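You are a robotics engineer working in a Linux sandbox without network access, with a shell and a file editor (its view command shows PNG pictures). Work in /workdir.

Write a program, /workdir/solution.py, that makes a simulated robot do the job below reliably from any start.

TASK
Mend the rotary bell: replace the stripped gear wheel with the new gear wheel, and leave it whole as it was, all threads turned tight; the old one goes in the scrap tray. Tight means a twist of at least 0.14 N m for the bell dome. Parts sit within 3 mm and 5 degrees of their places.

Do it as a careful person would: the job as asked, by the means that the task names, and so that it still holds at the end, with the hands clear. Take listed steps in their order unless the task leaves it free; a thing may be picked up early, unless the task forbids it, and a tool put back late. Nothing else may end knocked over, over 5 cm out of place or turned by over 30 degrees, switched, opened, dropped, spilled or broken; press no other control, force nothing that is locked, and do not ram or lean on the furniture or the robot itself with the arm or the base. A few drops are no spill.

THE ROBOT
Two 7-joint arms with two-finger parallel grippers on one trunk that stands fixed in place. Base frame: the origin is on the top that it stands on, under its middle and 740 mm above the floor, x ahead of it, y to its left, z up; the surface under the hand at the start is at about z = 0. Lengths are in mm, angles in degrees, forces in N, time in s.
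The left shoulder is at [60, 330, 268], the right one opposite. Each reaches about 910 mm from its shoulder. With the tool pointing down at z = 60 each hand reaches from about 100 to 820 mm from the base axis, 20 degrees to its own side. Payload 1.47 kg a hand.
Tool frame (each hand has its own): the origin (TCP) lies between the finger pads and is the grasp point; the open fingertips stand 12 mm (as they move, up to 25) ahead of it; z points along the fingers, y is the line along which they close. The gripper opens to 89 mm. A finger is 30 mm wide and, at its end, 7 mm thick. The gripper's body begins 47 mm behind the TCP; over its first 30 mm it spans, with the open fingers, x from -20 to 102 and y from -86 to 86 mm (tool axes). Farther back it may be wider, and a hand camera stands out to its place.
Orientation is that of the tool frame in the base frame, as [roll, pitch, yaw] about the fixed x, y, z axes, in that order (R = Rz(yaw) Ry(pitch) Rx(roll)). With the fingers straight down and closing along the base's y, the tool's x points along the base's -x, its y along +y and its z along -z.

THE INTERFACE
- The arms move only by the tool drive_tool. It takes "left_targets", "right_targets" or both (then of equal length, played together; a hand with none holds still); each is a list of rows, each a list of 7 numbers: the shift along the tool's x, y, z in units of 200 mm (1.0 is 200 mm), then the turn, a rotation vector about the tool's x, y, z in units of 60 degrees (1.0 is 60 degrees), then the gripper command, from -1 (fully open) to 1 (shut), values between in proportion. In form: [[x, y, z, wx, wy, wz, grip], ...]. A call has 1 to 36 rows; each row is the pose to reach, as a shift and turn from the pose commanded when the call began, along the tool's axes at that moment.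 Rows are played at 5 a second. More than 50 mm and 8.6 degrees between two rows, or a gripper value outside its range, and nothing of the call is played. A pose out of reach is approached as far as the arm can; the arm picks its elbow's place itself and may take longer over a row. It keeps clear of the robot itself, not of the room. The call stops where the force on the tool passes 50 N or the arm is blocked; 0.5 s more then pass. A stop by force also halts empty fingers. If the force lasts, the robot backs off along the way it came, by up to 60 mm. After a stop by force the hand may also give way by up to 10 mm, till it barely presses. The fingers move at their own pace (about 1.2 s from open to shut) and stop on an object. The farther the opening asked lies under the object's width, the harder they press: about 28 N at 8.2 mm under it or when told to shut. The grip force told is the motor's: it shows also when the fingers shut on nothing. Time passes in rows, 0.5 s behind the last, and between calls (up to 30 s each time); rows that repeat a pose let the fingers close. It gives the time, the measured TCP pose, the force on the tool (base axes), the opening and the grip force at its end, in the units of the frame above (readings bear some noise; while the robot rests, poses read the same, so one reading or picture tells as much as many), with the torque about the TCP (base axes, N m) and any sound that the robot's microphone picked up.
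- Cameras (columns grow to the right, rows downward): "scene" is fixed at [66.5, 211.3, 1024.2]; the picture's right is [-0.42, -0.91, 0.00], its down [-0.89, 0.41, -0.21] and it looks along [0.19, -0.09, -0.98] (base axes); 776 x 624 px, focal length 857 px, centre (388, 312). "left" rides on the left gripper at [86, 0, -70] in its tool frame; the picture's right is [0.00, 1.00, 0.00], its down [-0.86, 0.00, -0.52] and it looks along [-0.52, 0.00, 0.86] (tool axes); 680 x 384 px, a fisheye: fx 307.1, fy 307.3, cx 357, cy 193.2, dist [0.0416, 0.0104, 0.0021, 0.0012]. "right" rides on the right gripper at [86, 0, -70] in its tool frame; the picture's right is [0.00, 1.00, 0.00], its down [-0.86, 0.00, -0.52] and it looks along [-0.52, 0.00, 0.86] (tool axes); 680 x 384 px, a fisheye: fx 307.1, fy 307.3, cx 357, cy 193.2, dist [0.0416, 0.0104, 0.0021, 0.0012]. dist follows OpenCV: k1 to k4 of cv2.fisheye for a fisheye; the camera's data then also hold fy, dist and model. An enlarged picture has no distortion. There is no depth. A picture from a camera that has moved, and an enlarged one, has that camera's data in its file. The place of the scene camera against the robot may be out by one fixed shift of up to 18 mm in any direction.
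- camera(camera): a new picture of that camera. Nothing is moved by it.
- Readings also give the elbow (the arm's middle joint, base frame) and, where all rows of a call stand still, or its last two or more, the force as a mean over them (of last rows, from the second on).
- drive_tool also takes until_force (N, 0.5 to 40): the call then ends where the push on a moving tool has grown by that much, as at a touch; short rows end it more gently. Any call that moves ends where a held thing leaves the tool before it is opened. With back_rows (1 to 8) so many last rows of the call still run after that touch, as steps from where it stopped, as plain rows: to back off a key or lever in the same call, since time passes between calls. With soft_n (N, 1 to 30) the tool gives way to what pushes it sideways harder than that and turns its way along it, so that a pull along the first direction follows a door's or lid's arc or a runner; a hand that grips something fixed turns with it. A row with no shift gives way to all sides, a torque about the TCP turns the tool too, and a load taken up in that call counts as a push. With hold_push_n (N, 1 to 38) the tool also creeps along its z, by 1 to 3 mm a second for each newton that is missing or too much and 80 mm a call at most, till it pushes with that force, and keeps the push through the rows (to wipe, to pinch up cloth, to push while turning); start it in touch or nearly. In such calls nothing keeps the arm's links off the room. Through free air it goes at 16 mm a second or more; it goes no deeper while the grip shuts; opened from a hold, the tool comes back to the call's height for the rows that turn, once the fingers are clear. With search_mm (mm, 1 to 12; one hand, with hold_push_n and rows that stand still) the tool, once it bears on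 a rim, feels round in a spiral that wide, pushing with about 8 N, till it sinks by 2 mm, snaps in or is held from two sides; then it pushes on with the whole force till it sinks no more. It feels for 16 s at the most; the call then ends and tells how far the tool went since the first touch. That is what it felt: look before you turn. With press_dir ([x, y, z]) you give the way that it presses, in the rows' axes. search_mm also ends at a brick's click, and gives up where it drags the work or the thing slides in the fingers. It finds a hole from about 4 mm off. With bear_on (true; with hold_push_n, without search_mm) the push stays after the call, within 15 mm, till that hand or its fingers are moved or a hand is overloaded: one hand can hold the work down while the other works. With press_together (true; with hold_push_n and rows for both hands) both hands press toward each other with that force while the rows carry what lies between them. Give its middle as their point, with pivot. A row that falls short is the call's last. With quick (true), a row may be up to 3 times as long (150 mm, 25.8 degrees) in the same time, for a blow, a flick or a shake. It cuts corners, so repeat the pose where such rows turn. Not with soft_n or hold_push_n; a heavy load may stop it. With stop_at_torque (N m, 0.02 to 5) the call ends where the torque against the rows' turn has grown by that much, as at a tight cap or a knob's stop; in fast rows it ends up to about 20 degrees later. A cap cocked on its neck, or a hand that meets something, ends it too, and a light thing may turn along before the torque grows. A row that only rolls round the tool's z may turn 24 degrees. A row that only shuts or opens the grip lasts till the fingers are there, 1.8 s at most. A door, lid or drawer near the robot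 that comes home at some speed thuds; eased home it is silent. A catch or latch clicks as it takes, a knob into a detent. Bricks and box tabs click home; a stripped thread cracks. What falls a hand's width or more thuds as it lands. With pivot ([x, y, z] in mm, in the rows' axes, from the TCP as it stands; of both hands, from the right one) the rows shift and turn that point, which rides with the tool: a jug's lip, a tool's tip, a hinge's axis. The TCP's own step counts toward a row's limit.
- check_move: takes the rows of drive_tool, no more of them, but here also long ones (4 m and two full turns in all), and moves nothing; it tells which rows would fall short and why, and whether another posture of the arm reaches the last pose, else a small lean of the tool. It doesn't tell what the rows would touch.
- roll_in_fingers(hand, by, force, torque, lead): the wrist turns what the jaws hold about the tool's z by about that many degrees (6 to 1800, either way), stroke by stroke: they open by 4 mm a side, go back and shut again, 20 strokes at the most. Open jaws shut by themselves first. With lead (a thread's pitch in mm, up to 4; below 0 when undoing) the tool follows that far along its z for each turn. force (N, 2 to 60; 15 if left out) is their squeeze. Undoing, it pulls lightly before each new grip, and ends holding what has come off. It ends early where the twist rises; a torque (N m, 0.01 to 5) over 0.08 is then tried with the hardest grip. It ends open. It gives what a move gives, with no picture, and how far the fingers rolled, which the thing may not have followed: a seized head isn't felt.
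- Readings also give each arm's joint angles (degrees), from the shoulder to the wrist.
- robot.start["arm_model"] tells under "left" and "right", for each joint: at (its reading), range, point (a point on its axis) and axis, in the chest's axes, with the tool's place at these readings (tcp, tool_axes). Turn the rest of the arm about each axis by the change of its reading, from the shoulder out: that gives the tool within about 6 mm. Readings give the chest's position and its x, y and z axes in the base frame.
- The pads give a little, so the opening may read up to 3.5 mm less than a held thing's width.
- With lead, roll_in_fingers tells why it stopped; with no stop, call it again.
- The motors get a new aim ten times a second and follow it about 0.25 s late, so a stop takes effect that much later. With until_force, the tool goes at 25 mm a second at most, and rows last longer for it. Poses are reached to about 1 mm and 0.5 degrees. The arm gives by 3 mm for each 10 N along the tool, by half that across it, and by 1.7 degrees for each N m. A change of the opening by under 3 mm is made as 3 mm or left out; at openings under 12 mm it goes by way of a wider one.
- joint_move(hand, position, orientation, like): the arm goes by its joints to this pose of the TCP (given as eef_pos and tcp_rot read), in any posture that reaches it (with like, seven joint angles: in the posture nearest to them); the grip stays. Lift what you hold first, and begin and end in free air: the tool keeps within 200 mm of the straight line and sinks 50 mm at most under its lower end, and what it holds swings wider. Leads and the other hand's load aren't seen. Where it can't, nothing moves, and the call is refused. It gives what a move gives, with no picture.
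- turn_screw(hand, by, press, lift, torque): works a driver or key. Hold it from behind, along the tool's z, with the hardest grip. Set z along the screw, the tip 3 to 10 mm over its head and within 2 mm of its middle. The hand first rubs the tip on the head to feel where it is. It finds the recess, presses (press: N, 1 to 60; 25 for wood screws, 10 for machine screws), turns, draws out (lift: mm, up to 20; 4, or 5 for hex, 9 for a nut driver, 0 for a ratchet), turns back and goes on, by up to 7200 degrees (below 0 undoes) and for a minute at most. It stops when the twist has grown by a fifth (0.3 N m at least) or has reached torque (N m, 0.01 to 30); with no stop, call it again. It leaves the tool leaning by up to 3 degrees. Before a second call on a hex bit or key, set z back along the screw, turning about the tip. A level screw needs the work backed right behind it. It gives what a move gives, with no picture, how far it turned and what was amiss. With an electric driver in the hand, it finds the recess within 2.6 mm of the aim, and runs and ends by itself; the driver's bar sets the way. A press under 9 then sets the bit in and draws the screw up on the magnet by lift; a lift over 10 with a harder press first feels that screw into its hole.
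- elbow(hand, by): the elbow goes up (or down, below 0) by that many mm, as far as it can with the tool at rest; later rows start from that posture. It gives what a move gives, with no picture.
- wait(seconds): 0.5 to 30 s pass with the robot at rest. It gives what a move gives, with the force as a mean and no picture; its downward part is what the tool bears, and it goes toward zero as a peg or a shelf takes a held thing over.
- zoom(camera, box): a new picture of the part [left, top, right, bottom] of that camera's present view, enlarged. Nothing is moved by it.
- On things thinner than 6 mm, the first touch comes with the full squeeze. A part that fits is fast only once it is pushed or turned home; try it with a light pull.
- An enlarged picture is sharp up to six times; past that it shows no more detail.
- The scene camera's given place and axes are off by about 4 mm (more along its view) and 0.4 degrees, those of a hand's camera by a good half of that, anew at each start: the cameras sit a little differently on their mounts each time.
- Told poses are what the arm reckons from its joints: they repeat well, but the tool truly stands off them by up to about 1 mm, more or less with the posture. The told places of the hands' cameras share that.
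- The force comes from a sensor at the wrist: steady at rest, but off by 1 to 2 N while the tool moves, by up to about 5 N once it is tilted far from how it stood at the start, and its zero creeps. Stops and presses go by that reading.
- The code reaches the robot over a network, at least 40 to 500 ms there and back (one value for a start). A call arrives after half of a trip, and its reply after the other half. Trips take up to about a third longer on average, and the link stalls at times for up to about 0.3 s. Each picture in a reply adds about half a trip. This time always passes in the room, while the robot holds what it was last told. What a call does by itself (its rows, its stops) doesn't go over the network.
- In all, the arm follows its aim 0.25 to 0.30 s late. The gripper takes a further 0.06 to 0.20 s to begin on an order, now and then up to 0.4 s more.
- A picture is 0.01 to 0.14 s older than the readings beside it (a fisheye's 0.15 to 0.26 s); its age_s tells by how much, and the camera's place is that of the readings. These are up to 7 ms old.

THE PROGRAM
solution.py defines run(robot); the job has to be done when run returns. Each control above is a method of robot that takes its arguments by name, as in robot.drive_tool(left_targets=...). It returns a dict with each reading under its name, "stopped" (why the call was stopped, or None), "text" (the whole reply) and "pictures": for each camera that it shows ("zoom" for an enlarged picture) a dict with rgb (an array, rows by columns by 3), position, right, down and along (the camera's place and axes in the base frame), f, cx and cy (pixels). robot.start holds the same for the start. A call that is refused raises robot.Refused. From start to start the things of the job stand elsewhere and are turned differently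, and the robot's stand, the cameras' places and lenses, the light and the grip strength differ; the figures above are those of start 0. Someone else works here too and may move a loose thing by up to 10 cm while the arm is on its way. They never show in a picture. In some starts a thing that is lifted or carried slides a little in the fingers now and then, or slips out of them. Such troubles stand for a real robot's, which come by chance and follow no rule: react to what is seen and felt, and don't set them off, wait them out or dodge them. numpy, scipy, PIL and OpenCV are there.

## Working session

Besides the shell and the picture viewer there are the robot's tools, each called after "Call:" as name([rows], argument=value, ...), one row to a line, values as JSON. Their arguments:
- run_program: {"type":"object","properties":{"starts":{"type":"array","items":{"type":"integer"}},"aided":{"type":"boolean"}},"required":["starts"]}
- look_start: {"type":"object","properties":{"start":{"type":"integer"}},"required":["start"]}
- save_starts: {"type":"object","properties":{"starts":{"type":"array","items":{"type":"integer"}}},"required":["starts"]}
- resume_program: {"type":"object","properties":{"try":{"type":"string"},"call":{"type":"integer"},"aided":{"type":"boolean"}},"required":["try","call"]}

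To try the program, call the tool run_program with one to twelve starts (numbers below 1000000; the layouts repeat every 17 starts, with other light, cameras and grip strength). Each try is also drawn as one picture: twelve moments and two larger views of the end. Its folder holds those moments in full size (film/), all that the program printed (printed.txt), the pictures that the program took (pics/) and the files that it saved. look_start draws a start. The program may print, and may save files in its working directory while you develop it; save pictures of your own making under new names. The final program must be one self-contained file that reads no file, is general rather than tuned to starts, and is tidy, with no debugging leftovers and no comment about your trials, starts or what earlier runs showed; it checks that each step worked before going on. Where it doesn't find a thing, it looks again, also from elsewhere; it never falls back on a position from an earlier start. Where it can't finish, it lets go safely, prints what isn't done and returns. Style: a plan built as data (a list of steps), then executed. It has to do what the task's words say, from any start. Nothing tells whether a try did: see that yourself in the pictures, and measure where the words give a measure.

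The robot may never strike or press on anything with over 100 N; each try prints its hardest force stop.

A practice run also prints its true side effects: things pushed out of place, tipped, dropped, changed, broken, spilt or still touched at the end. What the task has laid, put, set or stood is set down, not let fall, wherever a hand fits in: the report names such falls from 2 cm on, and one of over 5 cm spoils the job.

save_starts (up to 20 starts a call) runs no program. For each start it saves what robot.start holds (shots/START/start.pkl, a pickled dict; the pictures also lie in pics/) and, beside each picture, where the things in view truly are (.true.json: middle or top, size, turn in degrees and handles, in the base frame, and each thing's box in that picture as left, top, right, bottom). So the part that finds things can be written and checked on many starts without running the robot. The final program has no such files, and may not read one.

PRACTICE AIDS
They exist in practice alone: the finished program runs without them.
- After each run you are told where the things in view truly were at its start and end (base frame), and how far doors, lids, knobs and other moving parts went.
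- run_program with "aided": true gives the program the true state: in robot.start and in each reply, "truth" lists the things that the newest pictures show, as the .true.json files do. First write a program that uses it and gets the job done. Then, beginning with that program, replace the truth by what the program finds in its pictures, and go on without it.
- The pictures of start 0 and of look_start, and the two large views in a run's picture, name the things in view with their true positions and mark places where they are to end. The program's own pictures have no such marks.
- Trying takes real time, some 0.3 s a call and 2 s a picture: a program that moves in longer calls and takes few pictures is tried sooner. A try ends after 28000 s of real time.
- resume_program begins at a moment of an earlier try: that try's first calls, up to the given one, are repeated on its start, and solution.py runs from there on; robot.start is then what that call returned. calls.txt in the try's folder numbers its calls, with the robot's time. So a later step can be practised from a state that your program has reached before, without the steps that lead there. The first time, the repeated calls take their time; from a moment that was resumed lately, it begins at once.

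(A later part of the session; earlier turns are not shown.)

```bash
cd /workdir; cat dev/src/e_arm.py; cat dev/dbg.py; cat dev/build.sh dev/lg.sh
```

```text
# ----------------------------------------------------------------------- arm

class Mishap(Exception):
    """Something went wrong that another try may put right."""


class Arm:
    """One arm, with a running estimate (aim) of the pose that it is commanded to."""

    def __init__(self, robot, side):
        self.robot, self.side = robot, side
        self.reading = robot.start
        self.aim = self.pose
        self.jaw = self.opening
        self.held_width = None

    def read(self, name):
        return np.array(self.reading[f"{self.side}_{name}"], float)

    @property
    def pose(self):
        return Pose(self.read("eef_pos"), Rotation.from_euler("xyz", self.read("tcp_rot"), degrees=True).as_matrix())

    @property
    def yaw(self):
        """The hand's yaw, counted on as the last joint is wound."""
        wound = self.read("joint angles")[6] + 165
        return wound + wrap(self.aim.yaw + 180 - wound)

    @property
    def opening(self):
        return float(self.read("opening"))

    @property
    def force(self):
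        return self.read("wrist_force")

    @property
    def stopped(self):
        return self.reading["stopped"] or ""

    def row(self, pose):
        step = self.aim.inverse() @ pose
        values = [*(step.p / 200), *(turn_vector(step.R) / 60), np.clip(1 - 2 * self.jaw / 89, -1, 1)]
        return [round(float(value), 6) for value in values]

    def follow(self, path, loaded=False, **options):
        """Plays these poses; under load the arm is meant to stand off its aim."""
        start, goal = self.aim, path[-1]
        self.reading = self.robot.drive_tool(**{f"{self.side}_targets": [self.row(pose) for pose in path]}, **options)
        reached = self.pose
        if "row's line" in self.stopped and np.linalg.norm(goal.p - start.p) > 1:
            way = goal.p - start.p
            self.aim = Pose(start.p + way * np.clip((reached.p - start.p) @ way / (way @ way), 0, 1), reached.R)
        elif self.stopped or (not loaded and np.linalg.norm(reached.p - goal.p) > 4):
            self.aim = reached
        else:
            trust = 0.0 if loaded else 0.6
            self.aim = Pose(goal.p + trust * (reached.p - goal.p),
                            turn(*(trust * turn_vector(reached.R @ goal.R.T))) @ goal.R)
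        if self.held_width and self.opening < self.held_width - 4:
            self.held_width = None
            raise Mishap("the part slipped out of the fingers")

    def drive(self, goal, step=40.0, settle=1, **options):
        """A straight move that may end early, at a touch."""
        start = self.aim
        shift, twist = goal.p - start.p, turn_vector(goal.R @ start.R.T)
        count = min(36 - settle, max(1, math.ceil(max(np.linalg.norm(shift) / step, np.linalg.norm(twist) / 8))))
        path = [Pose(start.p + share * shift, turn(*(share * twist)) @ start.R)
                for share in np.arange(1, count + 1) / count]
        self.follow(path + [goal] * settle, **options)

    def move(self, goal, step=40.0, **options):
        """A straight move that has to arrive."""
        for _ in range(3):
            self.drive(goal, step, **options)
            if np.linalg.norm(self.pose.p - goal.p) < 3 and "left the tool" not in self.stopped:
                return
            if "force" in self.stopped or "blocked" in self.stopped:
                break
        raise Mishap(f"the hand did not get to {np.round(goal.p)}: {self.stopped or 'out of reach'}")

    def centre_on(self, goal, tolerance=0.45):
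        """Corrects what a move has left over."""
        for _ in range(3):
            if np.linalg.norm(self.pose.p - goal.p) < tolerance:
                return
            self.drive(goal)

    def swing(self, yaw):
        """Rolls the hand about its own axis to this yaw."""
        for _ in range(5):
            angle = float(np.clip(yaw - self.yaw, -170, 170))
            if abs(angle) < 8:
                return
            count = math.ceil(abs(angle) / 20)
            self.follow([self.aim @ Pose(R=turn(z=-angle * k / count)) for k in range(1, count + 1)])
        raise Mishap("the wrist did not turn")

    def grip(self, opening):
        self.jaw, self.held_width = opening, None
        self.follow([self.aim], loaded=True)
        if self.read("grasp_force") < 5:
            self.jaw = self.opening

    def screw(self, centre, angle, lead, step, rise=0.0, **options):
        """Turns about the upright through this point, following a thread's lead, offset upward by rise."""
        axis = upright(centre)
        start = axis.inverse() @ self.aim
        turns = np.linspace(0, angle, math.ceil(abs(angle) / step) + 1)
        self.follow([axis @ upright([0, 0, rise + lead * part / 360], part) @ start for part in [*turns, angle]],
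                    loaded=True, **options)

    def roll(self, **options):
        self.reading = self.robot.roll_in_fingers(hand=self.side, **options)
        self.aim, self.jaw, self.held_width = self.pose, self.opening, None

    def reaches(self, point, yaw):
        """Whether the hand can roll to this yaw and then go to this point."""
        roll = [0.0, 0.0, float(self.yaw - yaw) / 60]
        row = self.row(hand_pose(point, yaw))
        rows = [[0.0, 0.0, 0.0, *roll, row[6]], [*row[:3], *roll, row[6]]]
        return "every row is in reach" in self.robot.check_move(**{f"{self.side}_targets": rows})["text"]

    def feel_for_hole(self):
        """Lets the held part feel round on a rim till it sinks, then takes the load off."""
        level = self.aim.R
        self.follow([self.aim] * 2, loaded=True, hold_push_n=4, search_mm=3)
        self.drive(Pose(self.pose.p, level), step=3, loaded=True)

    def press(self, floor, limit):
        """Pushes down, yielding sideways, till the TCP is at the floor, something snaps or the push is at the limit.

        Ends without load where the tool got to, and tells whether a snap was heard.
        """
        zero, lean, snapped = self.force, np.zeros(2), False
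        level = self.aim.R
        for _ in range(30):
            push = self.force - zero
            if snapped or push[2] > limit or self.pose.p[2] < floor:
                break
            lean += 0.08 * push[:2]
            self.drive(self.aim.shifted([*(0.15 * push[:2] + lean), -1.5]), step=0.8, settle=2, loaded=True)
            snapped = "snap" in self.reading["text"]
        self.drive(Pose(self.pose.p, level), step=3, loaded=True)
        return snapped or "snap" in self.reading["text"]




# ===================== practice logging (not part of the final program)
import sys as _sys, builtins as _b, traceback as _tb
from PIL import Image as _Image
np.set_printoptions(suppress=True, linewidth=200)
_log = open('log.txt', 'w', buffering=1)
_S = dict(n=0, t=0, truth={}, fit=0, shop=None)
def L(*a): _b.print(f"[{_S['n']} t={_S['t']}]", *a, file=_log)
def print(*a): L('PRINT', *a); _b.print(f"[{_S['n']}]", *a)
def _ps(p): return f'{np.round(p.p,2)} yaw {p.yaw:.1f} tilt {p.tilt:.1f}' if p else 'None'
_NAMES = ('bell dome','retaining collar','bell striker','stripped gear wheel','new gear wheel','scrap tray','bell parts board')
class _Robot:
    def __init__(s, r): s._r = r; s.start = r.start; s.Refused = r.Refused
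    def __getattr__(s, name):
        f = getattr(s._r, name)
        def call(**kw):
            _S['n'] += 1
            r = f(**kw); _S['t'] = r.get('t', _S['t'])
            who = '>'.join(fr.name for fr in _tb.extract_stack()[-6:-1] if fr.name not in ('follow', 'attempt', 'run', '_attempt', 'transfer', '<module>', '_run', '_run_code'))
            if 'left_eef_pos' in r:
                rows = kw.get('left_targets', [])
                o = {k: v for k, v in kw.items() if 'targets' not in k and k != 'hand'}
                ex = [l.replace(' (left hand)', '').replace('the force on the tool changed by as much as was asked', 'TOUCH').replace("; the commanded pose now lies", ';;').split(';;')[0][:170] for l in r['text'].split('\n') if not l.startswith(('left_', 'right_', 'chest', 't:', 'stops so far', 'left joints', 'right joints')) and l.strip()]
                L(who, len(rows), o or '', 'pos', r['left_eef_pos'], 'rot', r['left_tcp_rot'], 'F', r['left_wrist_force'], 'Tz', r['left_ft_torque'][2], 'op', r['left_opening'], r['left_grasp_force'], ex or '')
            elif name == 'check_move': L(who, 'check', r['text'][:90].replace('\n', ' '))
            else: L(who, name)
            for t in r.get('truth', []) if isinstance(r.get('truth', []), list) else []:
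                if t['name'] in _NAMES:
                    v = (t['centre'], t['yaw'], t['tilt'])
                    if _S['truth'].get(t['name']) != v: L('      TRUTH', t['name'], *v)
                    _S['truth'][t['name']] = v
            return r
        return call
def _draw(view, outline, fit, tag):
    im = np.clip((view.rgb / 255) ** 0.7 * 255, 0, 255).astype(np.uint8).copy()
    pts, n = view.edges(outline, fit.pose)
    for a in view.project(fit.pose.apply(pts), view.camera @ fit.camera_change):
        if np.abs(a).max() < 1e4: cv2.circle(im, (int(a[0] * 16), int(a[1] * 16)), 20, (0, 255, 0), -1, cv2.LINE_AA, 4)
    cv2.putText(im, f'{tag} {fit.score:.2f}', (5, 26), 0, 0.9, (255, 255, 0), 2)
    _S['fit'] += 1
    _Image.fromarray(im).save(f"fit_{_S['n']:03d}_{_S['fit']:03d}.jpg", quality=80)
_match = match
def match(view, outline, *a, **k):
    f = _match(view, outline, *a, **k); who = _tb.extract_stack()[-2].name
    L('   FIT', who, outline.__name__, _ps(f.pose), f'score {f.score:.2f}'); _draw(view, outline, f, f"{_S['n']} {who}")
    return f
_sih = Workshop.sight_in_hand
def _sih2(s):
    a = s.grasp; _sih(s); g = s.grasp
    L('   GRASP', s.held.name, np.round(a.p, 2), '->', np.round(g.p, 2), 'lean', np.round(np.degrees(g.R[:2, 2]), 1), 'turn', np.round(turn_vector(g.R @ a.R.T), 1))
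Workshop.sight_in_hand = _sih2
_attempt = attempt
def attempt(shop, words, *a):
    L('=====', words); _S['shop'] = shop
    ok = _attempt(shop, words, *a)
    L('   STATE cal', np.round(shop.correction.p, 2), np.round(turn_vector(shop.correction.R), 2), 'bell', _ps(shop.bell), 'board', _ps(shop.board), 'tray', _ps(shop.tray))
    return ok
_run = run
def run(robot):
    try: _run(_Robot(robot))
    except Exception: L(_tb.format_exc()); raise
    _b.print('calls', _S['n'], 't', _S['t'])
#!/bin/bash
# build.sh [extra files...] : concatenates the sources into solution.py
cd /workdir
cat dev/src/*.py > dev/sol.py
cat dev/sol.py "$@" > solution.py
#!/bin/bash
# lg.sh RUN FROM TO [WIDTH] [T] : compact log of calls FROM..TO (T keeps the truth)
awk -v a=$2 -v b=$3 '{ if (match($0,/^\[[0-9]+/)) n=substr($0,2,RLENGTH-1)+0; if (n>=a && n<=b) print }' /workdir/runs/$1/log.txt | if [ -n "$5" ]; then cat; else grep -v TRUTH; fi | sed -E 's/ t=[0-9.]+\]/]/; s/>move>drive/>mv/; s/set_down>//; s/rot \[[^]]*, ([-0-9.]+)\]/yaw \1/; s/close_view zoom/z/; s/ +/ /g; s/_outline//; s/\{.until_force.: /{uf /' | grep -v '>z$' | grep -v STATE | cut -c1-${4:-200}
```

```bash
cd /workdir; cat dev/src/f_job.py
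```

```text
# ------------------------------------------------------------ parts and seats

@dataclass(frozen=True)
class Part:
    name: str
    outline: Callable
    tint: str
    radius: float           # of a circle round it
    height: float
    width: float            # between the pads
    spare: float            # how much wider the fingers open to take it
    grip_height: float      # of the TCP above its foot
    period: float           # the turn after which it looks the same; 0 if it is round


DOME = Part("bell dome", dome_outline, "pale", 29, 28, 58, 17, 24.0, 0)
COLLAR = Part("retaining collar", collar_outline, "red", 6, 8, 12, 14, 26.8, 0)
STRIKER = Part("striker", striker_outline, "brass", 22.5, 18, 16, 12, 36.5, 180)
OLD_GEAR = Part("stripped gear wheel", gear_outline, "brown", 10.4, 11, 20, 11, 30.7, TOOTH_PITCH)
NEW_GEAR = Part("new gear wheel", gear_outline, "pale", 10.4, 11, 20, 11, 30.7, TOOTH_PITCH)


@dataclass(frozen=True)
class Seat:
    name: str
    on: str                 # "bell", "board", "tray" or "table"
    height: float           # of the part's foot when it is home
    lead: float = 0.0       # how far above that the part meets the post, pin or peg
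    play: float = 1.3       # how much higher it may be let go


TABLE = Seat("table", "table", 0.0, play=2.5)
TRAY = Seat("scrap tray", "tray", 4.0, play=2.5)
MIDDLE_PEG = Seat("middle peg", "board", BOARD_TOP, PEGS["middle peg"][1], play=2.0)
TALL_PEG = Seat("tall peg", "board", BOARD_TOP, PEGS["tall peg"][1], play=2.0)
PIN = Seat("gear pin", "bell", 54.8, 11.0)
POST_FOOT = Seat("foot of the post", "bell", 55.0, POST_TOP - 55.0)
POST_GROOVE = Seat("groove of the post", "bell", 71.0, POST_TOP - 71.0, play=3.0)
THREAD = Seat("thread of the post", "bell", 60.0, 5.0, play=3.2)

BOARD_SIZE, TRAY_SIZE = (140, 60), (110, 80)
CRUISE = 142.0              # TCP height at which any held part clears the bell
SURVEY_HEIGHT = 320.0
USUAL_YAW = 90.0
YAW_RANGE = (0.0, 300.0)    # what the wrist can be rolled to
SHOULDER = np.array([60.0, 330.0, 268.0])
GOOD_FIT = 0.4
THREAD_PITCH = 0.8
STROKE_START, STROKE = 20.0, 240.0
TIGHT = 0.2
TRIES = 5


def in_work_area(point):
    return 70 < point[0] < 500 and -330 < point[1] < 490 and distance(point, SHOULDER) > 120


def hand_envelope(opening):
    """Points round the fingers, their links, the gripper body and the camera, in the tool frame."""
    half = opening / 2
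    slabs = [((-15, 15), half + 9, 25), ((-15, 15), half + 25, -5), ((-20, 102), half + 42, -47)]
    return np.array([[x, y, z] for (back, front), side, z in slabs
                     for x in np.linspace(back, front, 7) for y in np.linspace(-side, side, 9)])


# ------------------------------------------------------------ what is where

class Workshop:
    """The working arm, its camera and all that has been found."""

    def __init__(self, robot):
        self.robot = robot
        self.arm = Arm(robot, "left")
        self.correction = Pose()
        self.lens = self.wide_view()
        self.free = np.zeros(MAP_POINTS.shape[:2], bool)
        self.tall = np.zeros_like(self.free)
        self.bell = self.board = self.tray = None
        self.work_yaw = USUAL_YAW
        self.places = {}        # where each part was last seen
        self.seats = {}         # what it sat on then
        self.homes = {}         # each bell seat, in the bell's frame
        self.held = self.grasp = None
        self.snapped = False

    # pictures

    def wide_view(self):
        picture = self.robot.camera(camera="left")["pictures"]["left"]
        return View(picture, self.correction, self.arm.opening)

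    def close_view(self, point, radius):
        camera = self.arm.pose @ CAMERA_MOUNT @ self.correction
        size = np.array(self.lens.rgb.shape[1::-1])
        half = int(np.clip(self.lens.focal[0] * radius / np.linalg.norm(point - camera.p), 57, size[1] // 2 - 1))
        middle = np.clip(np.round(self.lens.project(point, camera)), half, size - half)
        box = [int(value) for value in (*(middle - half), *(middle + half))]
        picture = self.robot.zoom(camera="left", box=box)["pictures"]["zoom"]
        return View(picture, self.correction, self.arm.opening)

    def sight(self, part, expected, span, any_yaw=False, depth=0):
        """The part's pose if it stands upright within this span and depth of the expected one, else None."""
        view = self.close_view(expected.p + [0, 0, part.height / 2], part.radius + span + 4)
        if part is STRIKER:
            spins = np.arange(-90, 90, 3.0) if any_yaw else np.arange(-9, 10, 3.0)
        else:
            spins = np.arange(-3, 3) * part.period / 6 if part.period else [0]
        ray = (expected.p - view.camera.p) / (expected.p - view.camera.p)[2]
        poses = [upright(expected.p + rise * ray, expected.yaw + spin)
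                 for spin in spins for rise in np.arange(-depth, depth + 1, 3)]
        fit = match(view, part.outline, poses, (span, span, 0), (9, 9, 0.5 + depth, 0, 0, 20 * bool(part.period)),
                    step=0.4 + span / 60)
        if fit.score < GOOD_FIT:
            return None
        return fit.pose.shifted(ray * (expected.p - fit.pose.p)[2]) if depth else fit.pose

    def sight_on_seat(self, part, seat, target):
        """The part's pose, with its height and tilt, if it is on or just over its seat."""
        view = self.close_view(target.p + [0, 0, part.height / 2], part.radius + 8)
        spins = np.arange(-2, 3) * min(part.period / 5, 3.0) if part.period else [0]
        fit = match(view, part.outline, [target.spun(spin).raised(rise) for spin in spins for rise in (0, 2, 4)],
                    (3, 3, 0), (0.6, 0.6, 3, 3, 3, 20 * bool(part.period)) if seat.lead else (3, 3, 1, 3, 3, 20 * bool(part.period)),
                    step=0.4, expected=target)
        return fit.pose if fit.score > GOOD_FIT else None

    def sight_in_hand(self):
        """Renews where the held part sits between the fingers."""
        part, tool = self.held, self.arm.pose
        view = self.close_view((tool @ self.grasp).apply([0, 0, part.height / 2]), part.radius + 10)
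        expected, axes = view.tool @ self.grasp, view.tool.R
        spins = np.arange(-2, 3) * min(part.period / 5, 4.0) if part.period else [0]
        turning = 20 * bool(part.period)
        for span, leans in ((3, [0]), (9, np.arange(-24, 25, 8))):
            poses = [Pose(expected.p, turn(*(lean * axes[:, 1])) @ expected.R @ turn(z=spin))
                     for lean in leans for spin in spins]
            fit = match(view, part.outline, poses, (span, 0, span), (5, 0.5, 5, 0.3, 8, turning), 0.4, axes)
            if fit.score > GOOD_FIT + 0.15:
                break
        if fit.score < GOOD_FIT:
            raise Mishap(f"the {part.name} is not seen in the fingers")
        level = Pose(fit.pose.p, axes @ np.diag([-1.0, 1.0, -1.0]))
        seen = level.inverse() @ fit.pose
        if part is DOME and seen.tilt < 3.5:
            fit = refine([view], part.outline, level @ upright([0, 0, 0], seen.yaw), (5, 0.5, 5, 0, 0, turning), axes)
        self.grasp = view.tool.inverse() @ fit.pose

    def sight_bell(self):
        view = self.close_view(self.bell.p + [0, 0, 65], 32)
        fit = match(view, base_outline, [self.bell], (2, 2, 0), (1.5, 1.5, 0, 0, 0, 0), step=0.4)
        if fit.score > 0.25:
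            self.bell = fit.pose

    def sight_board(self, point, radius, span):
        """Renews the board's pose; tells whether it is still about where it was."""
        view = self.close_view(point, radius)
        spins = [0] if span < 5 else [half + spin for half in (0, 180) for spin in (-3, -1.5, 0, 1.5, 3)]
        fit = match(view, board_outline, [self.board.spun(spin) for spin in spins], (span, span, 0),
                    (span, span, 0.6, 0, 0, span / 3), step=0.4 + span / 25)
        if fit.score > GOOD_FIT:
            self.board = fit.pose
        return fit.score > GOOD_FIT

    # getting about

    def travel(self, point, yaw, height=CRUISE):
        """Goes over this point; the hand is swung only over the bell, where there is room."""
        arm = self.arm
        if arm.aim.p[2] < min(height, CRUISE) - 5:
            arm.move(arm.aim.at_height(CRUISE), step=20)
        if abs(yaw - arm.yaw) > 30:
            if self.bell and arm.aim.p[2] < SURVEY_HEIGHT - 10 and distance(arm.aim.p, self.bell.p) > 20:
                arm.move(hand_pose([*self.bell.p[:2], arm.aim.p[2]], arm.yaw))
            arm.swing(yaw)
        arm.move(hand_pose([*point[:2], height], yaw), settle=2)

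    def room_for_hand(self, point, opening, ignore):
        """The yaws at which the hand fits in at this point, the roomiest first."""
        low = ~self.free & ~ignore
        raised = self.tall | (map_range(self.bell.p) < 50) | (map_box(self.bell, 230, 60) & ~self.free)
        rooms = {"low": clearance(low), "raised": clearance(raised), "tall": clearance(self.tall)}
        merits = {}
        for yaw in np.arange(YAW_RANGE[0], YAW_RANGE[1] + 1, 15):
            points = hand_pose(point, yaw).apply(hand_envelope(opening))
            cells, z = map_cell(points), points[:, 2]
            room = np.select([z < 32, z < 95], [rooms["low"][cells], rooms["raised"][cells]], rooms["tall"][cells])
            merits[float(yaw)] = min(room.min(), 20) - np.mean(room < 4) * 100 - abs(yaw - self.work_yaw) / 40
        return sorted(merits, key=lambda yaw: -merits[yaw])

    def best_yaw(self, point, opening, ignore):
        for yaw in self.room_for_hand(point, opening, ignore):
            if self.arm.reaches(point, yaw):
                return yaw
        raise Mishap(f"the place {np.round(point)} is out of reach")

    def free_spot(self, part):
        """A clear place on the table, near the bell, to put this part."""
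        room = clearance(~self.free | self.tall)
        merit = np.minimum(room, part.radius + 60) - 0.05 * map_range(self.bell.p)
        merit[(map_range(SHOULDER) < 225) | (MAP_POINTS[..., 0] < 170) | (clearance(self.tall) < 95)] -= 100
        return upright(MAP_POINTS[np.unravel_index(merit.argmax(), merit.shape)])

    # searching

    def note_surface(self, view):
        """Updates the map of the bare table top and the places of the tray and the board."""
        top = TopView(view, 0)
        self.free[top.seen] = top.mask("table")[top.seen]
        tray = TopView(view, 24).oblong("red", *TRAY_SIZE)
        self.tray = tray or self.tray
        return tray

    def spot(self, part, view, floor):
        """The part's pose if this wide view, and a close one after it, show it standing at that height."""
        points = TopView(view, floor + 0.7 * part.height).spots(part.tint, 0.9 * min(part.radius, part.width * 0.7))
        for point in [point for point in points if in_work_area(point)][:3]:
            pose = self.sight(part, upright(point + [0, 0, floor]), 12, any_yaw=True, depth=18 * (part is DOME))
            if pose:
                return pose
        return None

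    def stations(self, near=None):
        """Goes to one lookout after another and gives the wide view from each."""
        lookouts = [(290, y, SURVEY_HEIGHT) for y in (330, 130, -70, -240)]
        if near is not None:
            lookouts.sort(key=lambda lookout: abs(lookout[1] + 50 - near[1]))
            lookouts.insert(0, (float(np.clip(near[0], 220, 340)), near[1] - 10, 260))
        lookouts += [(x, y, 280) for x, ys in ((210, (-160, 30)), (340, (230, 30, -160))) for y in ys]
        for x, y, z in lookouts:
            self.travel((x, y), USUAL_YAW, z)
            yield self.wide_view()

    def search(self, part, near):
        for view in self.stations(near):
            self.note_surface(view)
            pose = self.spot(part, view, 0.0)
            if pose:
                self.places[part], self.seats[part] = pose, TABLE
                return pose
        raise Mishap(f"the {part.name} is nowhere to be seen")


# -------------------------------------------------------------------- actions

def clear_idle_arm(shop):
    """Takes the right hand up and out to its own side."""
    idle = Arm(shop.robot, "right")
    idle.move(idle.aim.at_height(max(idle.aim.p[2], 340)))
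    idle.move(Pose([260, -500, 340], idle.aim.R))


def survey(shop):
    """Finds the bell, the board, the tray and the new gear wheel, and maps the bare table."""
    arm = shop.arm
    arm.move(arm.aim.at_height(max(arm.aim.p[2], SURVEY_HEIGHT)))
    arm.move(Pose([320, 330, SURVEY_HEIGHT], arm.aim.R))
    seen = np.zeros_like(shop.free)
    for count, view in enumerate(shop.stations(), 1):
        top = TopView(view, 0)
        shop.free |= top.mask("table")
        seen |= top.seen
        shop.board = shop.board or TopView(view, BOARD_TOP).oblong("wood", *BOARD_SIZE)
        shop.tray = shop.tray or TopView(view, 24).oblong("red", *TRAY_SIZE)
        for part, seat in ((DOME, THREAD), (NEW_GEAR, TABLE)):
            if not shop.places.get(part):
                shop.places[part], shop.seats[part] = shop.spot(part, view, seat.height), seat
        if count >= 3 and shop.board and shop.tray and all(shop.places.values()):
            break
    else:
        raise Mishap("the bell, the board, the tray and the new gear wheel are not all in sight")
    shop.bell = shop.places[DOME].at_height(0)
    known = map_box(shop.tray, 150, 120) | map_box(shop.board, 160, 80) | (map_range(shop.bell.p) < 120)
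    shop.tall = cv2.morphologyEx((seen & ~shop.free & ~known).astype(np.uint8), cv2.MORPH_OPEN, disc(16)) > 0


def measure_dome(shop):
    """Looks at the dome from three sides, which also tells how the camera sits on the hand."""
    views = []
    for yaw in (90, 180, 270):
        shop.travel(shop.bell.p, yaw, 150)
        views.append(shop.close_view(shop.bell.p + [0, 0, 74], 48))
    fit = calibrate(views, dome_outline, shop.bell.raised(THREAD.height))
    if fit.score < GOOD_FIT - 0.05:
        raise Mishap("the dome's outline is not clear")
    shop.correction = shop.correction @ fit.camera_change
    shop.places[DOME], shop.bell = fit.pose, fit.pose.at_height(0)
    shop.homes[THREAD] = upright([0, 0, THREAD.height])


def measure_works(shop):
    """Measures the opened bell, and the camera's place on the hand more finely."""
    shop.arm.grip(60)
    views = []
    for yaw, height in ((90, 200), (180, 135), (270, 135), (90, 135)):
        shop.travel(shop.bell.p, yaw, height)
        views.append(shop.close_view(shop.bell.p + [0, 0, 68], 36))
    first = match(views[-1], base_and_collar_outline, [shop.bell.spun(spin) for spin in range(0, 360, 3)],
                  (2, 2, 0), (2, 2, 0, 0, 0, 5))
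    fit = refine(views, base_and_collar_outline, first.pose, (2, 2, 0, 0, 0, 2),
                 camera_spread=(1, 1, 1.5, 0.25, 0.25, 0.25), reaches=(1.5, 1, 0.7, 0.5, 0.35, 0.25))
    if fit.score < GOOD_FIT - 0.1:
        raise Mishap("the opened bell's outline is not clear")
    shop.correction, shop.bell = shop.correction @ fit.camera_change, fit.pose
    shop.work_yaw = (shop.bell.yaw + 180 - 20) % 180 + 20
    striker = shop.sight(STRIKER, shop.bell.raised(POST_FOOT.height), 2, any_yaw=True)
    if not striker:
        raise Mishap("the striker is not seen in the bell")
    shop.homes[POST_GROOVE] = upright([0, 0, POST_GROOVE.height])
    shop.homes[POST_FOOT] = upright([0, 0, POST_FOOT.height], striker.yaw - shop.bell.yaw)
    for part, seat in ((COLLAR, POST_GROOVE), (STRIKER, POST_FOOT)):
        shop.places[part], shop.seats[part] = shop.bell @ shop.homes[seat], seat


def measure_pin(shop):
    """The stripped gear wheel shows where its pin stands and how the teeth lie."""
    shop.arm.grip(40)
    expected = shop.bell @ upright([14.5, 0, PIN.height])
    shop.travel(expected.p, shop.work_yaw, 125)
    shop.sight_bell()
    gear = shop.sight(OLD_GEAR, expected, 4)
    if not gear:
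        raise Mishap("the stripped gear wheel is not seen in the bell")
    shop.places[OLD_GEAR], shop.seats[OLD_GEAR] = gear, PIN
    shop.homes[PIN] = (shop.bell.inverse() @ gear).at_height(PIN.height)


def grasp_yaw(shop, part, pose):
    if part is STRIKER:
        return shop.work_yaw + wrap(pose.yaw - shop.work_yaw, 180)
    if shop.seats[part].on in ("bell", "board"):
        return shop.work_yaw
    return shop.best_yaw(pose.p + [0, 0, part.grip_height], part.width + part.spare,
                         map_range(pose.p) < part.radius + 10 + part.height / 2)


def find_board(shop):
    shop.travel(shop.board.p + 15 * heading(shop.work_yaw), shop.work_yaw)
    if shop.sight_board(shop.board.p, 88, 9):
        return
    for view in shop.stations(shop.board.p):
        shop.note_surface(view)
        board = TopView(view, BOARD_TOP).oblong("wood", *BOARD_SIZE)
        if board:
            shop.board = board
            shop.travel(shop.board.p + 15 * heading(shop.work_yaw), shop.work_yaw)
            if shop.sight_board(shop.board.p, 88, 9):
                return
    raise Mishap("the board is nowhere to be seen")


def find_tray(shop):
    shop.travel([np.clip(shop.tray.p[0], 220, 340), shop.tray.p[1] + 10], USUAL_YAW, 190)
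    if not shop.note_surface(shop.wide_view()) and not any(map(shop.note_surface, shop.stations(shop.tray.p))):
        raise Mishap("the scrap tray is nowhere to be seen")


def unscrew_dome(shop, grasp):
    """Undoes the dome under a light pull, so that it rises as soon as its thread ends."""
    arm = shop.arm
    for _ in range(8):
        arm.swing(STROKE_START)
        arm.move(hand_pose(grasp, STROKE_START), step=3)
        zero = arm.force
        arm.grip(DOME.width - 10)
        arm.screw(grasp, STROKE, THREAD_PITCH, 15, rise=2.2)
        grasp = grasp + [0, 0, THREAD_PITCH * STROKE / 360]
        if (arm.force - zero)[2] > -1.8:
            arm.drive(arm.aim.raised(6), step=1.5, until_force=4)
            if arm.pose.p[2] > grasp[2] + 6:
                return
        arm.drive(hand_pose(arm.pose.p, arm.yaw), step=3, loaded=True)
        arm.grip(DOME.width + DOME.spare)
    raise Mishap("the dome does not come off its thread")


def pick_up(shop, part):
    """Looks at the part from close by, takes it and lifts it clear."""
    arm = shop.arm
    arm.grip(part.width + part.spare)
    pose = shop.places[part]
    screwed = shop.seats[part] is THREAD
    for _ in range(3):
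        yaw = grasp_yaw(shop, part, pose)
        shop.travel(pose.p, yaw)
        if shop.seats[part].on != "bell":
            seen = shop.sight(part, pose, 12, any_yaw=False)
            if not seen:
                pose = shop.search(part, pose.p)
                continue
            pose = seen
        arm.move(hand_pose(pose.p + [0, 0, part.height + 55], yaw), step=25, settle=2)
        seen = shop.sight(part, pose, 4)
        if seen:
            break
        pose = shop.search(part, pose.p)
    else:
        raise Mishap(f"the {part.name} is not where it was seen")
    pose = shop.places[part] = seen
    if part is STRIKER:
        yaw = grasp_yaw(shop, part, pose)
    grasp = hand_pose(pose.p + [0, 0, part.grip_height + 0.5 * screwed], yaw)
    arm.move(grasp.raised(6), step=8, until_force=5)
    arm.move(grasp, step=3, until_force=4)
    arm.centre_on(grasp)
    if screwed:
        unscrew_dome(shop, grasp.p)
    arm.grip(max(part.width - 10, 0))
    if abs(arm.opening - part.width + 0.5) > 2.5:
        raise Mishap(f"the fingers did not close on the {part.name}")
    shop.held, arm.held_width = part, part.width
    shop.grasp = grasp.inverse() @ pose if screwed else arm.pose.inverse() @ pose
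    arm.move(arm.aim.raised(shop.seats[part].lead + 8), step=3)


def find_seat(shop, part, seat):
    """Brings the held part over its seat and gives the pose that it is to have there."""
    arm = shop.arm
    yaw = shop.work_yaw
    if seat.on == "table":
        target = shop.free_spot(part)
        shop.travel(target.p, yaw)
    elif seat.on == "tray":
        find_tray(shop)
        target = shop.tray.at_height(seat.height)
        yaw = shop.best_yaw(target.p + [0, 0, part.grip_height], part.width + part.spare,
                            map_box(shop.tray, *TRAY_SIZE))
        shop.travel(target.p, yaw)
    elif seat.on == "board":
        find_board(shop)
        peg = upright([PEGS[seat.name][0], 0, seat.height])
        target = shop.board @ peg
        arm.move(hand_pose([*target.p[:2], CRUISE], yaw))
        arm.move(hand_pose(target.p + [0, 0, part.grip_height + seat.lead + 35], yaw), step=25, settle=2)
        if not shop.sight_board(target.p, 36, 3):
            raise Mishap("the board is not where it was seen")
        target = shop.board @ peg
    else:
        target = shop.bell @ shop.homes[seat]
        shop.travel(target.p, 270 if seat is THREAD else yaw, 175 if seat is THREAD else CRUISE)
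        shop.sight_bell()
        target = shop.bell @ shop.homes[seat]
    shop.sight_in_hand()
    carried = (hand_pose(target.p, arm.yaw) @ shop.grasp).yaw
    keeps_yaw = seat.on == "bell" and part.period
    return upright(target.p, carried + (wrap(target.yaw - carried, part.period) if keeps_yaw else 0))


def lower(shop, seat, target):
    """Lowers the held part onto its seat; tells whether it got home."""
    arm = shop.arm
    home = target @ shop.grasp.inverse()
    arm.move(home.raised(max(seat.lead, 3) + 10), step=12, until_force=6)
    if seat.lead:
        for gap in (6, 3.5, 1.8):
            arm.move(home.raised(seat.lead + gap), step=3)
        arm.centre_on(home.raised(seat.lead + 1.8))
    for _ in range(5):
        arm.drive(home.raised(-2.5), step=1.3, until_force=3)
        left = arm.pose.p[2] - home.p[2]
        if left < seat.play or not seat.lead:
            break
        arm.press(arm.pose.p[2] - 1.5, 3)
        if arm.pose.p[2] - home.p[2] > left - 0.7:
            if left < seat.lead - 4:
                break
            arm.feel_for_hole()
            if arm.pose.p[2] - home.p[2] > left - 0.7:
                break
        home = Pose([*arm.pose.p[:2], home.p[2]], home.R)
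    return arm.pose.p[2] - home.p[2] < seat.play


def start_thread(shop, target):
    """Turns the held dome onto the thread and tries it with a light pull."""
    arm = shop.arm
    zero = arm.force
    arm.screw(target.p, -STROKE, THREAD_PITCH, 8, rise=-1.0, stop_at_torque=0.12)
    rest = arm.aim
    arm.drive(rest.raised(3.5), step=0.6, settle=2, loaded=True)
    holds = (arm.force - zero)[2] < -2.5
    arm.drive(rest.raised(1.0), step=0.6, loaded=True)
    return holds


def set_down(shop, part, seat):
    """Puts the held part on its seat, lets go and looks whether it sits there."""
    arm = shop.arm
    target = find_seat(shop, part, seat)
    offsets = [np.zeros(3)] + [reach * heading(arm.yaw + angle) for reach in (1.0, 2.0) for angle in (0, 180, 90, 270)]
    for offset in offsets if seat.lead else offsets[:1]:
        if lower(shop, seat, target.shifted(offset)):
            break
        arm.move(arm.aim.raised(max(4, target.p[2] + seat.lead + 10 - (arm.aim @ shop.grasp).p[2])), step=3)
        shop.sight_in_hand()
    else:
        raise Mishap(f"the {part.name} does not go onto the {seat.name}")
    if seat is THREAD and not start_thread(shop, target):
        raise Mishap("the dome's thread did not take")
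    shop.places[part], shop.seats[part], shop.held = target, seat, None
    arm.grip(part.width + part.spare)
    clear = hand_pose(target.p + [0, 0, part.height + 55], arm.yaw)
    arm.move(arm.aim.raised(12), step=4)
    arm.move(clear, step=15, settle=2)
    seen = shop.sight_on_seat(part, seat, target)
    if not seen or seen.p[2] - target.p[2] > seat.play + 0.5 or (seat.lead and distance(seen.p, target.p) > 2):
        raise Mishap(f"the {part.name} is not seen on the {seat.name}")
    shop.places[part] = upright(seen.p, seen.yaw)
    if seat is TABLE:
        shop.free[map_range(seen.p) < part.radius] = False


def transfer(shop, part, seat):
    if not shop.arm.held_width:
        shop.held = None
        pick_up(shop, part)
    set_down(shop, part, seat)


def snap_collar(shop):
    """Presses the collar home with the fingertips on either side of the post."""
    arm = shop.arm
    home = shop.bell @ shop.homes[POST_GROOVE]
    touch = hand_pose(home.p + [0, 0, COLLAR.height + fingertip_lead(7)], shop.work_yaw)
    if not shop.snapped:
        arm.grip(16)
        shop.travel(home.p, shop.work_yaw, touch.p[2] + 20)
        arm.move(touch.raised(5), step=4, until_force=4)
        arm.centre_on(touch.raised(5))
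        arm.grip(7.3)
        arm.drive(touch.raised(-1), step=1, until_force=3)
        shop.snapped = arm.press(touch.p[2] - 2.5, 34)
        arm.grip(20)
        arm.move(touch.raised(25), step=5, settle=2)
    seen = shop.sight_on_seat(COLLAR, POST_GROOVE, home)
    if not seen or seen.p[2] - home.p[2] > (1.3 if shop.snapped else 0.5):
        shop.snapped = False
        raise Mishap("the collar has not snapped into its groove")


def tighten_dome(shop):
    """Screws the dome down, then takes it again and feels that it bears the twist."""
    arm = shop.arm
    grasp = hand_pose([*shop.bell.p[:2], shop.places[DOME].p[2] + DOME.grip_height + 0.3], 200)
    arm.grip(DOME.width + DOME.spare)
    shop.travel(grasp.p, 200)
    arm.move(grasp.raised(8), step=10, until_force=5)
    arm.move(grasp, step=3, until_force=4)
    arm.centre_on(grasp)
    for _ in range(3):
        arm.roll(by=1800, force=30, lead=THREAD_PITCH, torque=TIGHT)
        if "twist" in arm.stopped:
            break
    home = shop.bell @ shop.homes[THREAD]
    shop.places[DOME] = home
    grasp = hand_pose(home.p + [0, 0, DOME.grip_height + 0.3], arm.yaw)
    arm.move(grasp, step=2)
    arm.centre_on(grasp)
    zero = arm.read("ft_torque")[2]
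    arm.grip(DOME.width - 10)
    twist = 0.0
    for _ in range(12):
        twist = arm.read("ft_torque")[2] - zero
        if twist > TIGHT - 0.02:
            break
        arm.drive(arm.aim.spun(-0.6), settle=2, loaded=True)
    arm.grip(DOME.width + DOME.spare)
    arm.move(grasp.raised(60), step=10, settle=2)
    seen = shop.sight_on_seat(DOME, THREAD, home)
    if twist < TIGHT - 0.02 or not seen or seen.p[2] - home.p[2] > 1.5:
        raise Mishap("the dome is not tight")


def stand_clear(shop):
    shop.travel(shop.bell.p, shop.arm.yaw, 250)


# ----------------------------------------------------------------------- plan

PLAN = [
    ("take the right hand out of the way", clear_idle_arm),
    ("find the things", survey),
    ("measure the bell", measure_dome),
    ("unscrew the dome and set it aside", transfer, DOME, TABLE),
    ("measure the opened bell", measure_works),
    ("put the collar on its peg", transfer, COLLAR, MIDDLE_PEG),
    ("put the striker on its peg", transfer, STRIKER, TALL_PEG),
    ("measure the gear's pin", measure_pin),
    ("put the stripped gear wheel in the scrap tray", transfer, OLD_GEAR, TRAY),
    ("fit the new gear wheel", transfer, NEW_GEAR, PIN),
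    ("put the striker back", transfer, STRIKER, POST_FOOT),
    ("put the collar back", transfer, COLLAR, POST_GROOVE),
    ("snap the collar home", snap_collar),
    ("start the dome on its thread", transfer, DOME, THREAD),
    ("turn the dome tight", tighten_dome),
    ("take the hand clear", stand_clear),
]


def attempt(shop, words, action, *arguments):
    """Carries out one step of the plan, trying again after a mishap; tells whether it was done."""
    for _ in range(TRIES):
        try:
            action(shop, *arguments)
            return True
        except (Mishap, shop.robot.Refused) as mishap:
            print(f"{words}: {mishap}")
    return False


def run(robot):
    shop = Workshop(robot)
    for index, step in enumerate(PLAN):
        if not attempt(shop, *step):
            print("Not done: " + "; ".join(words for words, *_ in PLAN[index:]))
            return
    print("The bell is mended.")
```

```bash
cd /workdir; dev/build.sh dev/dbg.py; dev/lg.sh 024_start16 0 60 220 T | head -80; ls runs/024_start16; cat dev/x_drop.py; cat dev/vt.py
```

```text
[1] __init__>wide_view camera
[1] TRUTH new gear wheel [181.0, 42.0, 6.0] -90.0 0
[1] TRUTH bell dome [268.0, 70.0, 74.0] -90.0 0
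[1] TRUTH scrap tray [315.0, -65.0, 13.0] -144.0 0
[1] TRUTH bell parts board [338.0, 240.0, 10.0] -90.0 0
[1] ===== take the right hand out of the way
[2] clear_idle_arm>mv 0 pos [371.8, 275.1, 300.2] yaw 180.0 F [-0.1, 0.2, -0.1] Tz 0.0 op 88.7 0.0 
[3] clear_idle_arm>mv 0 pos [371.8, 275.1, 300.2] yaw 180.0 F [0.1, 0.1, -0.1] Tz 0.0 op 88.7 0.1 
[3] ===== find the things
[4] survey>mv 2 pos [371.6, 275.2, 320.4] yaw 180.0 F [0.4, 0.0, -0.4] Tz 0.0 op 88.7 0.1 
[5] survey>mv 3 pos [319.9, 330.7, 319.6] yaw -179.9 F [0.2, -0.3, -0.2] Tz 0.0 op 88.7 0.0 
[6] survey>stations>travel>swing 5 pos [320.3, 330.0, 320.0] yaw -90.0 F [-0.1, 0.5, 0.0] Tz 0.0 op 88.7 0.1 
[7] stations>travel>mv 3 pos [289.8, 330.1, 320.2] yaw -90.1 F [-0.2, 0.1, -0.5] Tz 0.0 op 88.7 0.1 
[8] survey>stations>wide_view camera
[9] FIT sight dome [440.38 269.71 50.03] yaw 0.0 tilt 0.0 score 0.18
[10] FIT sight dome [460.82 237.02 73.79] yaw 0.0 tilt 0.0 score 0.47
[11] FIT sight gear [433.48 290.08 0.01] yaw -5.0 tilt 0.0 score 0.14
[12] stations>travel>mv 8 pos [289.9, 129.6, 320.4] yaw -90.0 F [-0.2, 0.3, -0.4] Tz 0.0 op 88.7 0.1 
[13] survey>stations>wide_view camera
[14] FIT sight gear [181.96 45.06 -0.13] yaw 7.3 tilt 0.0 score 0.87
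[15] stations>travel>mv 7 pos [290.4, -70.4, 320.1] yaw -90.0 F [-0.2, -0.1, 0.2] Tz 0.0 op 88.7 0.1 
[16] survey>stations>wide_view camera
[17] stations>travel>mv 7 pos [289.6, -239.9, 319.5] yaw -90.0 F [0.3, -0.2, -0.2] Tz 0.0 op 88.7 0.1 
[18] survey>stations>wide_view camera
[19] stations>travel>mv 5 pos [210.3, -159.4, 279.9] yaw -89.9 F [0.0, 0.1, -0.2] Tz 0.0 op 88.7 0.0 
[20] survey>stations>wide_view camera
[21] stations>travel>mv 7 pos [210.3, 29.7, 280.8] yaw -90.0 F [-0.2, -0.3, -0.1] Tz 0.0 op 88.7 0.0 
[22] survey>stations>wide_view camera
[23] stations>travel>mv 8 pos [339.6, 229.9, 280.1] yaw -90.0 F [-0.1, -0.5, -0.3] Tz 0.01 op 88.7 0.1 
[24] survey>stations>wide_view camera
[24] ===== measure the bell
[25] measure_dome>travel>mv 7 pos [469.0, 236.3, 150.6] yaw -90.0 F [-1.4, -0.2, 1.2] Tz 0.0 op 88.7 0.1 
[27] measure_dome>travel>swing 5 pos [469.1, 236.1, 150.0] yaw 0.1 F [0.0, -0.3, 0.1] Tz 0.0 op 88.7 0.0 
[28] measure_dome>travel>mv 3 pos [468.9, 236.1, 149.9] yaw -0.2 F [-0.1, -0.1, 0.2] Tz 0.01 op 88.7 0.0 
[30] measure_dome>travel>swing 5 pos [468.8, 235.7, 149.7] yaw 90.1 F [0.4, -0.1, -0.2] Tz 0.01 op 88.7 0.0 
[31] measure_dome>travel>mv 3 pos [468.8, 235.8, 150.6] yaw 90.0 F [0.4, -0.2, -0.3] Tz 0.0 op 88.7 0.1 
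[32] PRINT measure the bell: the dome's outline is not clear
[33] measure_dome>travel>swing 9 pos [468.7, 236.3, 150.2] yaw -80.2 F [-0.2, -0.4, 0.0] Tz 0.0 op 88.7 0.1 
[34] measure_dome>travel>swing 1 pos [468.6, 236.2, 150.1] yaw -89.8 F [0.1, -0.4, -0.2] Tz -0.01 op 88.7 0.1 
[35] measure_dome>travel>mv 3 pos [468.6, 236.2, 150.1] yaw -89.8 F [0.1, -0.3, -0.1] Tz 0.0 op 88.7 0.1 
[37] measure_dome>travel>swing 5 pos [469.3, 236.2, 150.0] yaw 0.0 F [0.1, 0.1, -0.1] Tz 0.01 op 88.7 0.1 
[38] measure_dome>travel>mv 3 pos [469.2, 236.2, 150.0] yaw -0.1 F [-0.1, 0.0, 0.0] Tz 0.0 op 88.7 0.1 
[40] measure_dome>travel>swing 5 pos [468.5, 236.1, 150.0] yaw 90.1 F [-0.4, 0.3, -0.1] Tz 0.0 op 88.7 0.1 
[41] measure_dome>travel>mv 3 pos [468.5, 236.1, 150.0] yaw 89.8 F [-0.4, 0.2, -0.1] Tz 0.0 op 88.7 0.0 
[42] PRINT measure the bell: the dome's outline is not clear
[43] measure_dome>travel>swing 9 pos [468.7, 236.6, 150.6] yaw -80.5 F [0.2, -0.6, -0.5] Tz 0.0 op 88.7 0.1 
[44] measure_dome>travel>swing 1 pos [468.6, 236.6, 150.5] yaw -90.1 F [-0.1, -0.2, -0.7] Tz 0.0 op 88.7 0.0 
[45] measure_dome>travel>mv 3 pos [469.0, 236.2, 150.3] yaw -90.0 F [-1.1, 0.1, 0.4] Tz 0.02 op 88.7 0.1 
[47] measure_dome>travel>swing 5 pos [468.6, 236.5, 149.8] yaw 0.4 F [-0.5, 0.1, -0.1] Tz -0.01 op 88.7 0.1 
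[48] measure_dome>travel>mv 3 pos [469.1, 236.5, 150.2] yaw 0.2 F [-0.1, 0.0, 0.3] Tz 0.0 op 88.7 0.1 
[50] measure_dome>travel>swing 5 pos [468.8, 235.7, 149.6] yaw 89.9 F [0.0, -0.1, 0.0] Tz 0.0 op 88.7 0.0 
[51] measure_dome>travel>mv 3 pos [468.8, 235.8, 149.6] yaw 89.7 F [0.2, -0.1, 0.1] Tz 0.0 op 88.7 0.2 
[52] PRINT measure the bell: the dome's outline is not clear
[53] measure_dome>travel>swing 9 pos [468.6, 236.0, 149.9] yaw -80.3 F [-0.1, -0.3, -0.4] Tz 0.0 op 88.7 0.0 
[54] measure_dome>travel>swing 1 pos [468.7, 236.6, 149.9] yaw -89.7 F [-0.2, -0.2, -0.4] Tz 0.0 op 88.7 0.0 
[55] measure_dome>travel>mv 3 pos [468.7, 236.7, 149.8] yaw -90.1 F [-0.1, -0.2, -0.2] Tz 0.0 op 88.7 0.0 
[57] measure_dome>travel>swing 5 pos [468.9, 236.4, 149.6] yaw 0.0 F [-0.5, 0.0, -0.1] Tz 0.0 op 88.7 0.0 
[58] measure_dome>travel>mv 3 pos [468.7, 236.4, 150.2] yaw -0.1 F [-0.2, -0.4, -0.3] Tz 0.0 op 88.7 0.0 
[60] measure_dome>travel>swing 5 pos [468.4, 236.3, 150.0] yaw 90.1 F [0.3, -0.2, -0.1] Tz 0.01 op 88.7 0.0 
calls.txt
film
film.png
fit_009_001.jpg
fit_010_002.jpg
fit_011_003.jpg
fit_014_004.jpg
log.txt
pics
printed.txt
solution.py

import pickle
def side_views(shop, part):
    """right camera looks at the held part from below / the side"""
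    arm = shop.arm
    for lean in (0, 30, 60, -30):
        pass
def look_around(shop, tag):
    arm = shop.arm
    arm.grip(50)
    shop.travel(arm.aim.p, 90, 230)
    r = shop.robot.camera(camera='left')
    T = {t['name']: t for t in r.get('truth', [])}
    return T
TN = {DOME: 'bell dome', COLLAR: 'retaining collar', STRIKER: 'bell striker', OLD_GEAR: 'stripped gear wheel', NEW_GEAR: 'new gear wheel'}
def drop(shop, part, start, goal, rng):
    arm = shop.arm
    arm.move(hand_pose(start, 90))
    n = max(2, math.ceil(np.linalg.norm(np.subtract(goal, start)) / 30))
    path = [hand_pose(np.array(start) + (np.array(goal) - start) * k / n, 90) for k in range(1, n + 1)]
    rows = [arm.row(p) for p in path]
    for r in rows[rng.integers(0, n - 1):]: r[6] = 1 - 2 * (part.width + 14) / 89
    arm.reading = shop.robot.drive_tool(left_targets=rows + [rows[-1]] * 5); arm.aim = arm.pose; arm.jaw = arm.opening; arm.held_width = None; shop.held = None
    T = look_around(shop, part.name)
    t = T.get(TN[part])
    if not t:
        for y in (-150, 50, 250):
            shop.travel((300, y), 90, 320); T = {t['name']: t for t in shop.robot.camera(camera='left')['truth']}; t = t or T.get(TN[part])
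    print('DROP', part.name, np.round(start), '->', np.round(goal), t and (t['centre'], t['yaw'], t['tilt'], t['foot_top_z']))
    if t:
        c = np.array(t['centre'])
        for yaw in (90, 180):
            shop.travel(c, yaw, CRUISE); arm.move(hand_pose([*c[:2], max(c[2] + 70, 125 if distance(c, shop.bell.p) < 130 else 0)], yaw), settle=2)
            v = shop.close_view(c, part.radius + 14)
            pickle.dump(dict(truth=t, correction=(shop.correction.p, shop.correction.R), bell=(shop.bell.p, shop.bell.R), n=_S['n'], opening=arm.opening), open(f'drop_{_S["n"]:03d}.pkl', 'wb'))
    return t
def _run(robot):
    shop = Workshop(robot)
    for step in PLAN[:5]:
        if not attempt(shop, *step): return
    rng = np.random.default_rng(int(abs(robot.start['left_eef_pos'][0]) * 10))
    b = shop.bell.p
    def one(part):
        pick_up(shop, part)
        shop.arm.move(shop.arm.aim.at_height(CRUISE), step=20)
        if rng.random() < 0.5:
            a = rng.uniform(0, 360); s = b + [0, 0, CRUISE] + heading(a) * 8; g = s + heading(a) * 60
        else:
            f = shop.free_spot(part).p; h = rng.uniform(75, 142); a = rng.uniform(0, 360)
            shop.travel(f, 90); s = f + [0, 0, h] - heading(a) * 30; g = s + heading(a) * rng.choice([2, 60])
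        t = drop(shop, part, s, g, rng)
        if t: shop.free[map_range(np.array(t['centre'])) < part.radius + 5] = False
    for part in (COLLAR, STRIKER, OLD_GEAR, NEW_GEAR, DOME):
        try:
            if part is OLD_GEAR: measure_pin(shop)
            one(part)
        except Mishap as m: print('x', part.name, m)
def _nosearch(self, part, near): raise Mishap('no search')
Workshop.search = _nosearch
import sys,json,glob,time; sys.path.insert(0,'/workdir/dev')
from sol import *
import sol
from PIL import Image
def load(p):
    p=p.replace('.png','').replace('.json','')
    c=json.load(open(p+'.json')); c['rgb']=np.array(Image.open(p+'.png').convert('RGB')); return c
CAL1=Pose([-.1,-1.63,-.61],turn(-.14,.07,.3)); np.set_printoptions(suppress=True,linewidth=200)
def V(p,cal=None,op=89): return View(load(p),cal or Pose(),op)
def draw(view,outline,fit,txt=''):
    im=np.clip((view.rgb/255)**0.7*255,0,255).astype(np.uint8).copy()
    pts,n=view.edges(outline,fit.pose)
    for a in view.project(fit.pose.apply(pts),view.camera@fit.camera_change): cv2.circle(im,(int(a[0]*16),int(a[1]*16)),20,(0,255,0),-1,cv2.LINE_AA,4)
    cv2.putText(im,f'{txt} {fit.score:.2f}',(5,22),0,0.7,(255,255,0),2)
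    return im
def sheet(ims,out='/tmp/a.png',nc=4,size=None):
    if size: ims=[cv2.resize(i,(int(size*i.shape[1]/i.shape[0]),size),interpolation=cv2.INTER_AREA) for i in ims]
    H=max(i.shape[0] for i in ims); W=max(i.shape[1] for i in ims)
    ims=[np.pad(i,((0,H-i.shape[0]),(0,W-i.shape[1]),(0,0))) for i in ims]
    ims+=[np.zeros_like(ims[0])]*(-len(ims)%nc)
    Image.fromarray(np.vstack([np.hstack(ims[i:i+nc]) for i in range(0,len(ims),nc)])).save(out)
def ps(p): return f'{np.round(p.p,2)} yaw {p.yaw:.1f} tilt {p.tilt:.1f}'
def cs(p): return f'{np.round(p.p,2)} {np.round(turn_vector(p.R),2)}'
RUNS=sorted(glob.glob('/workdir/runs/01[89]_start*'))
def zooms(r): return sorted(glob.glob(r+'/pics/*zoom.png'))
```

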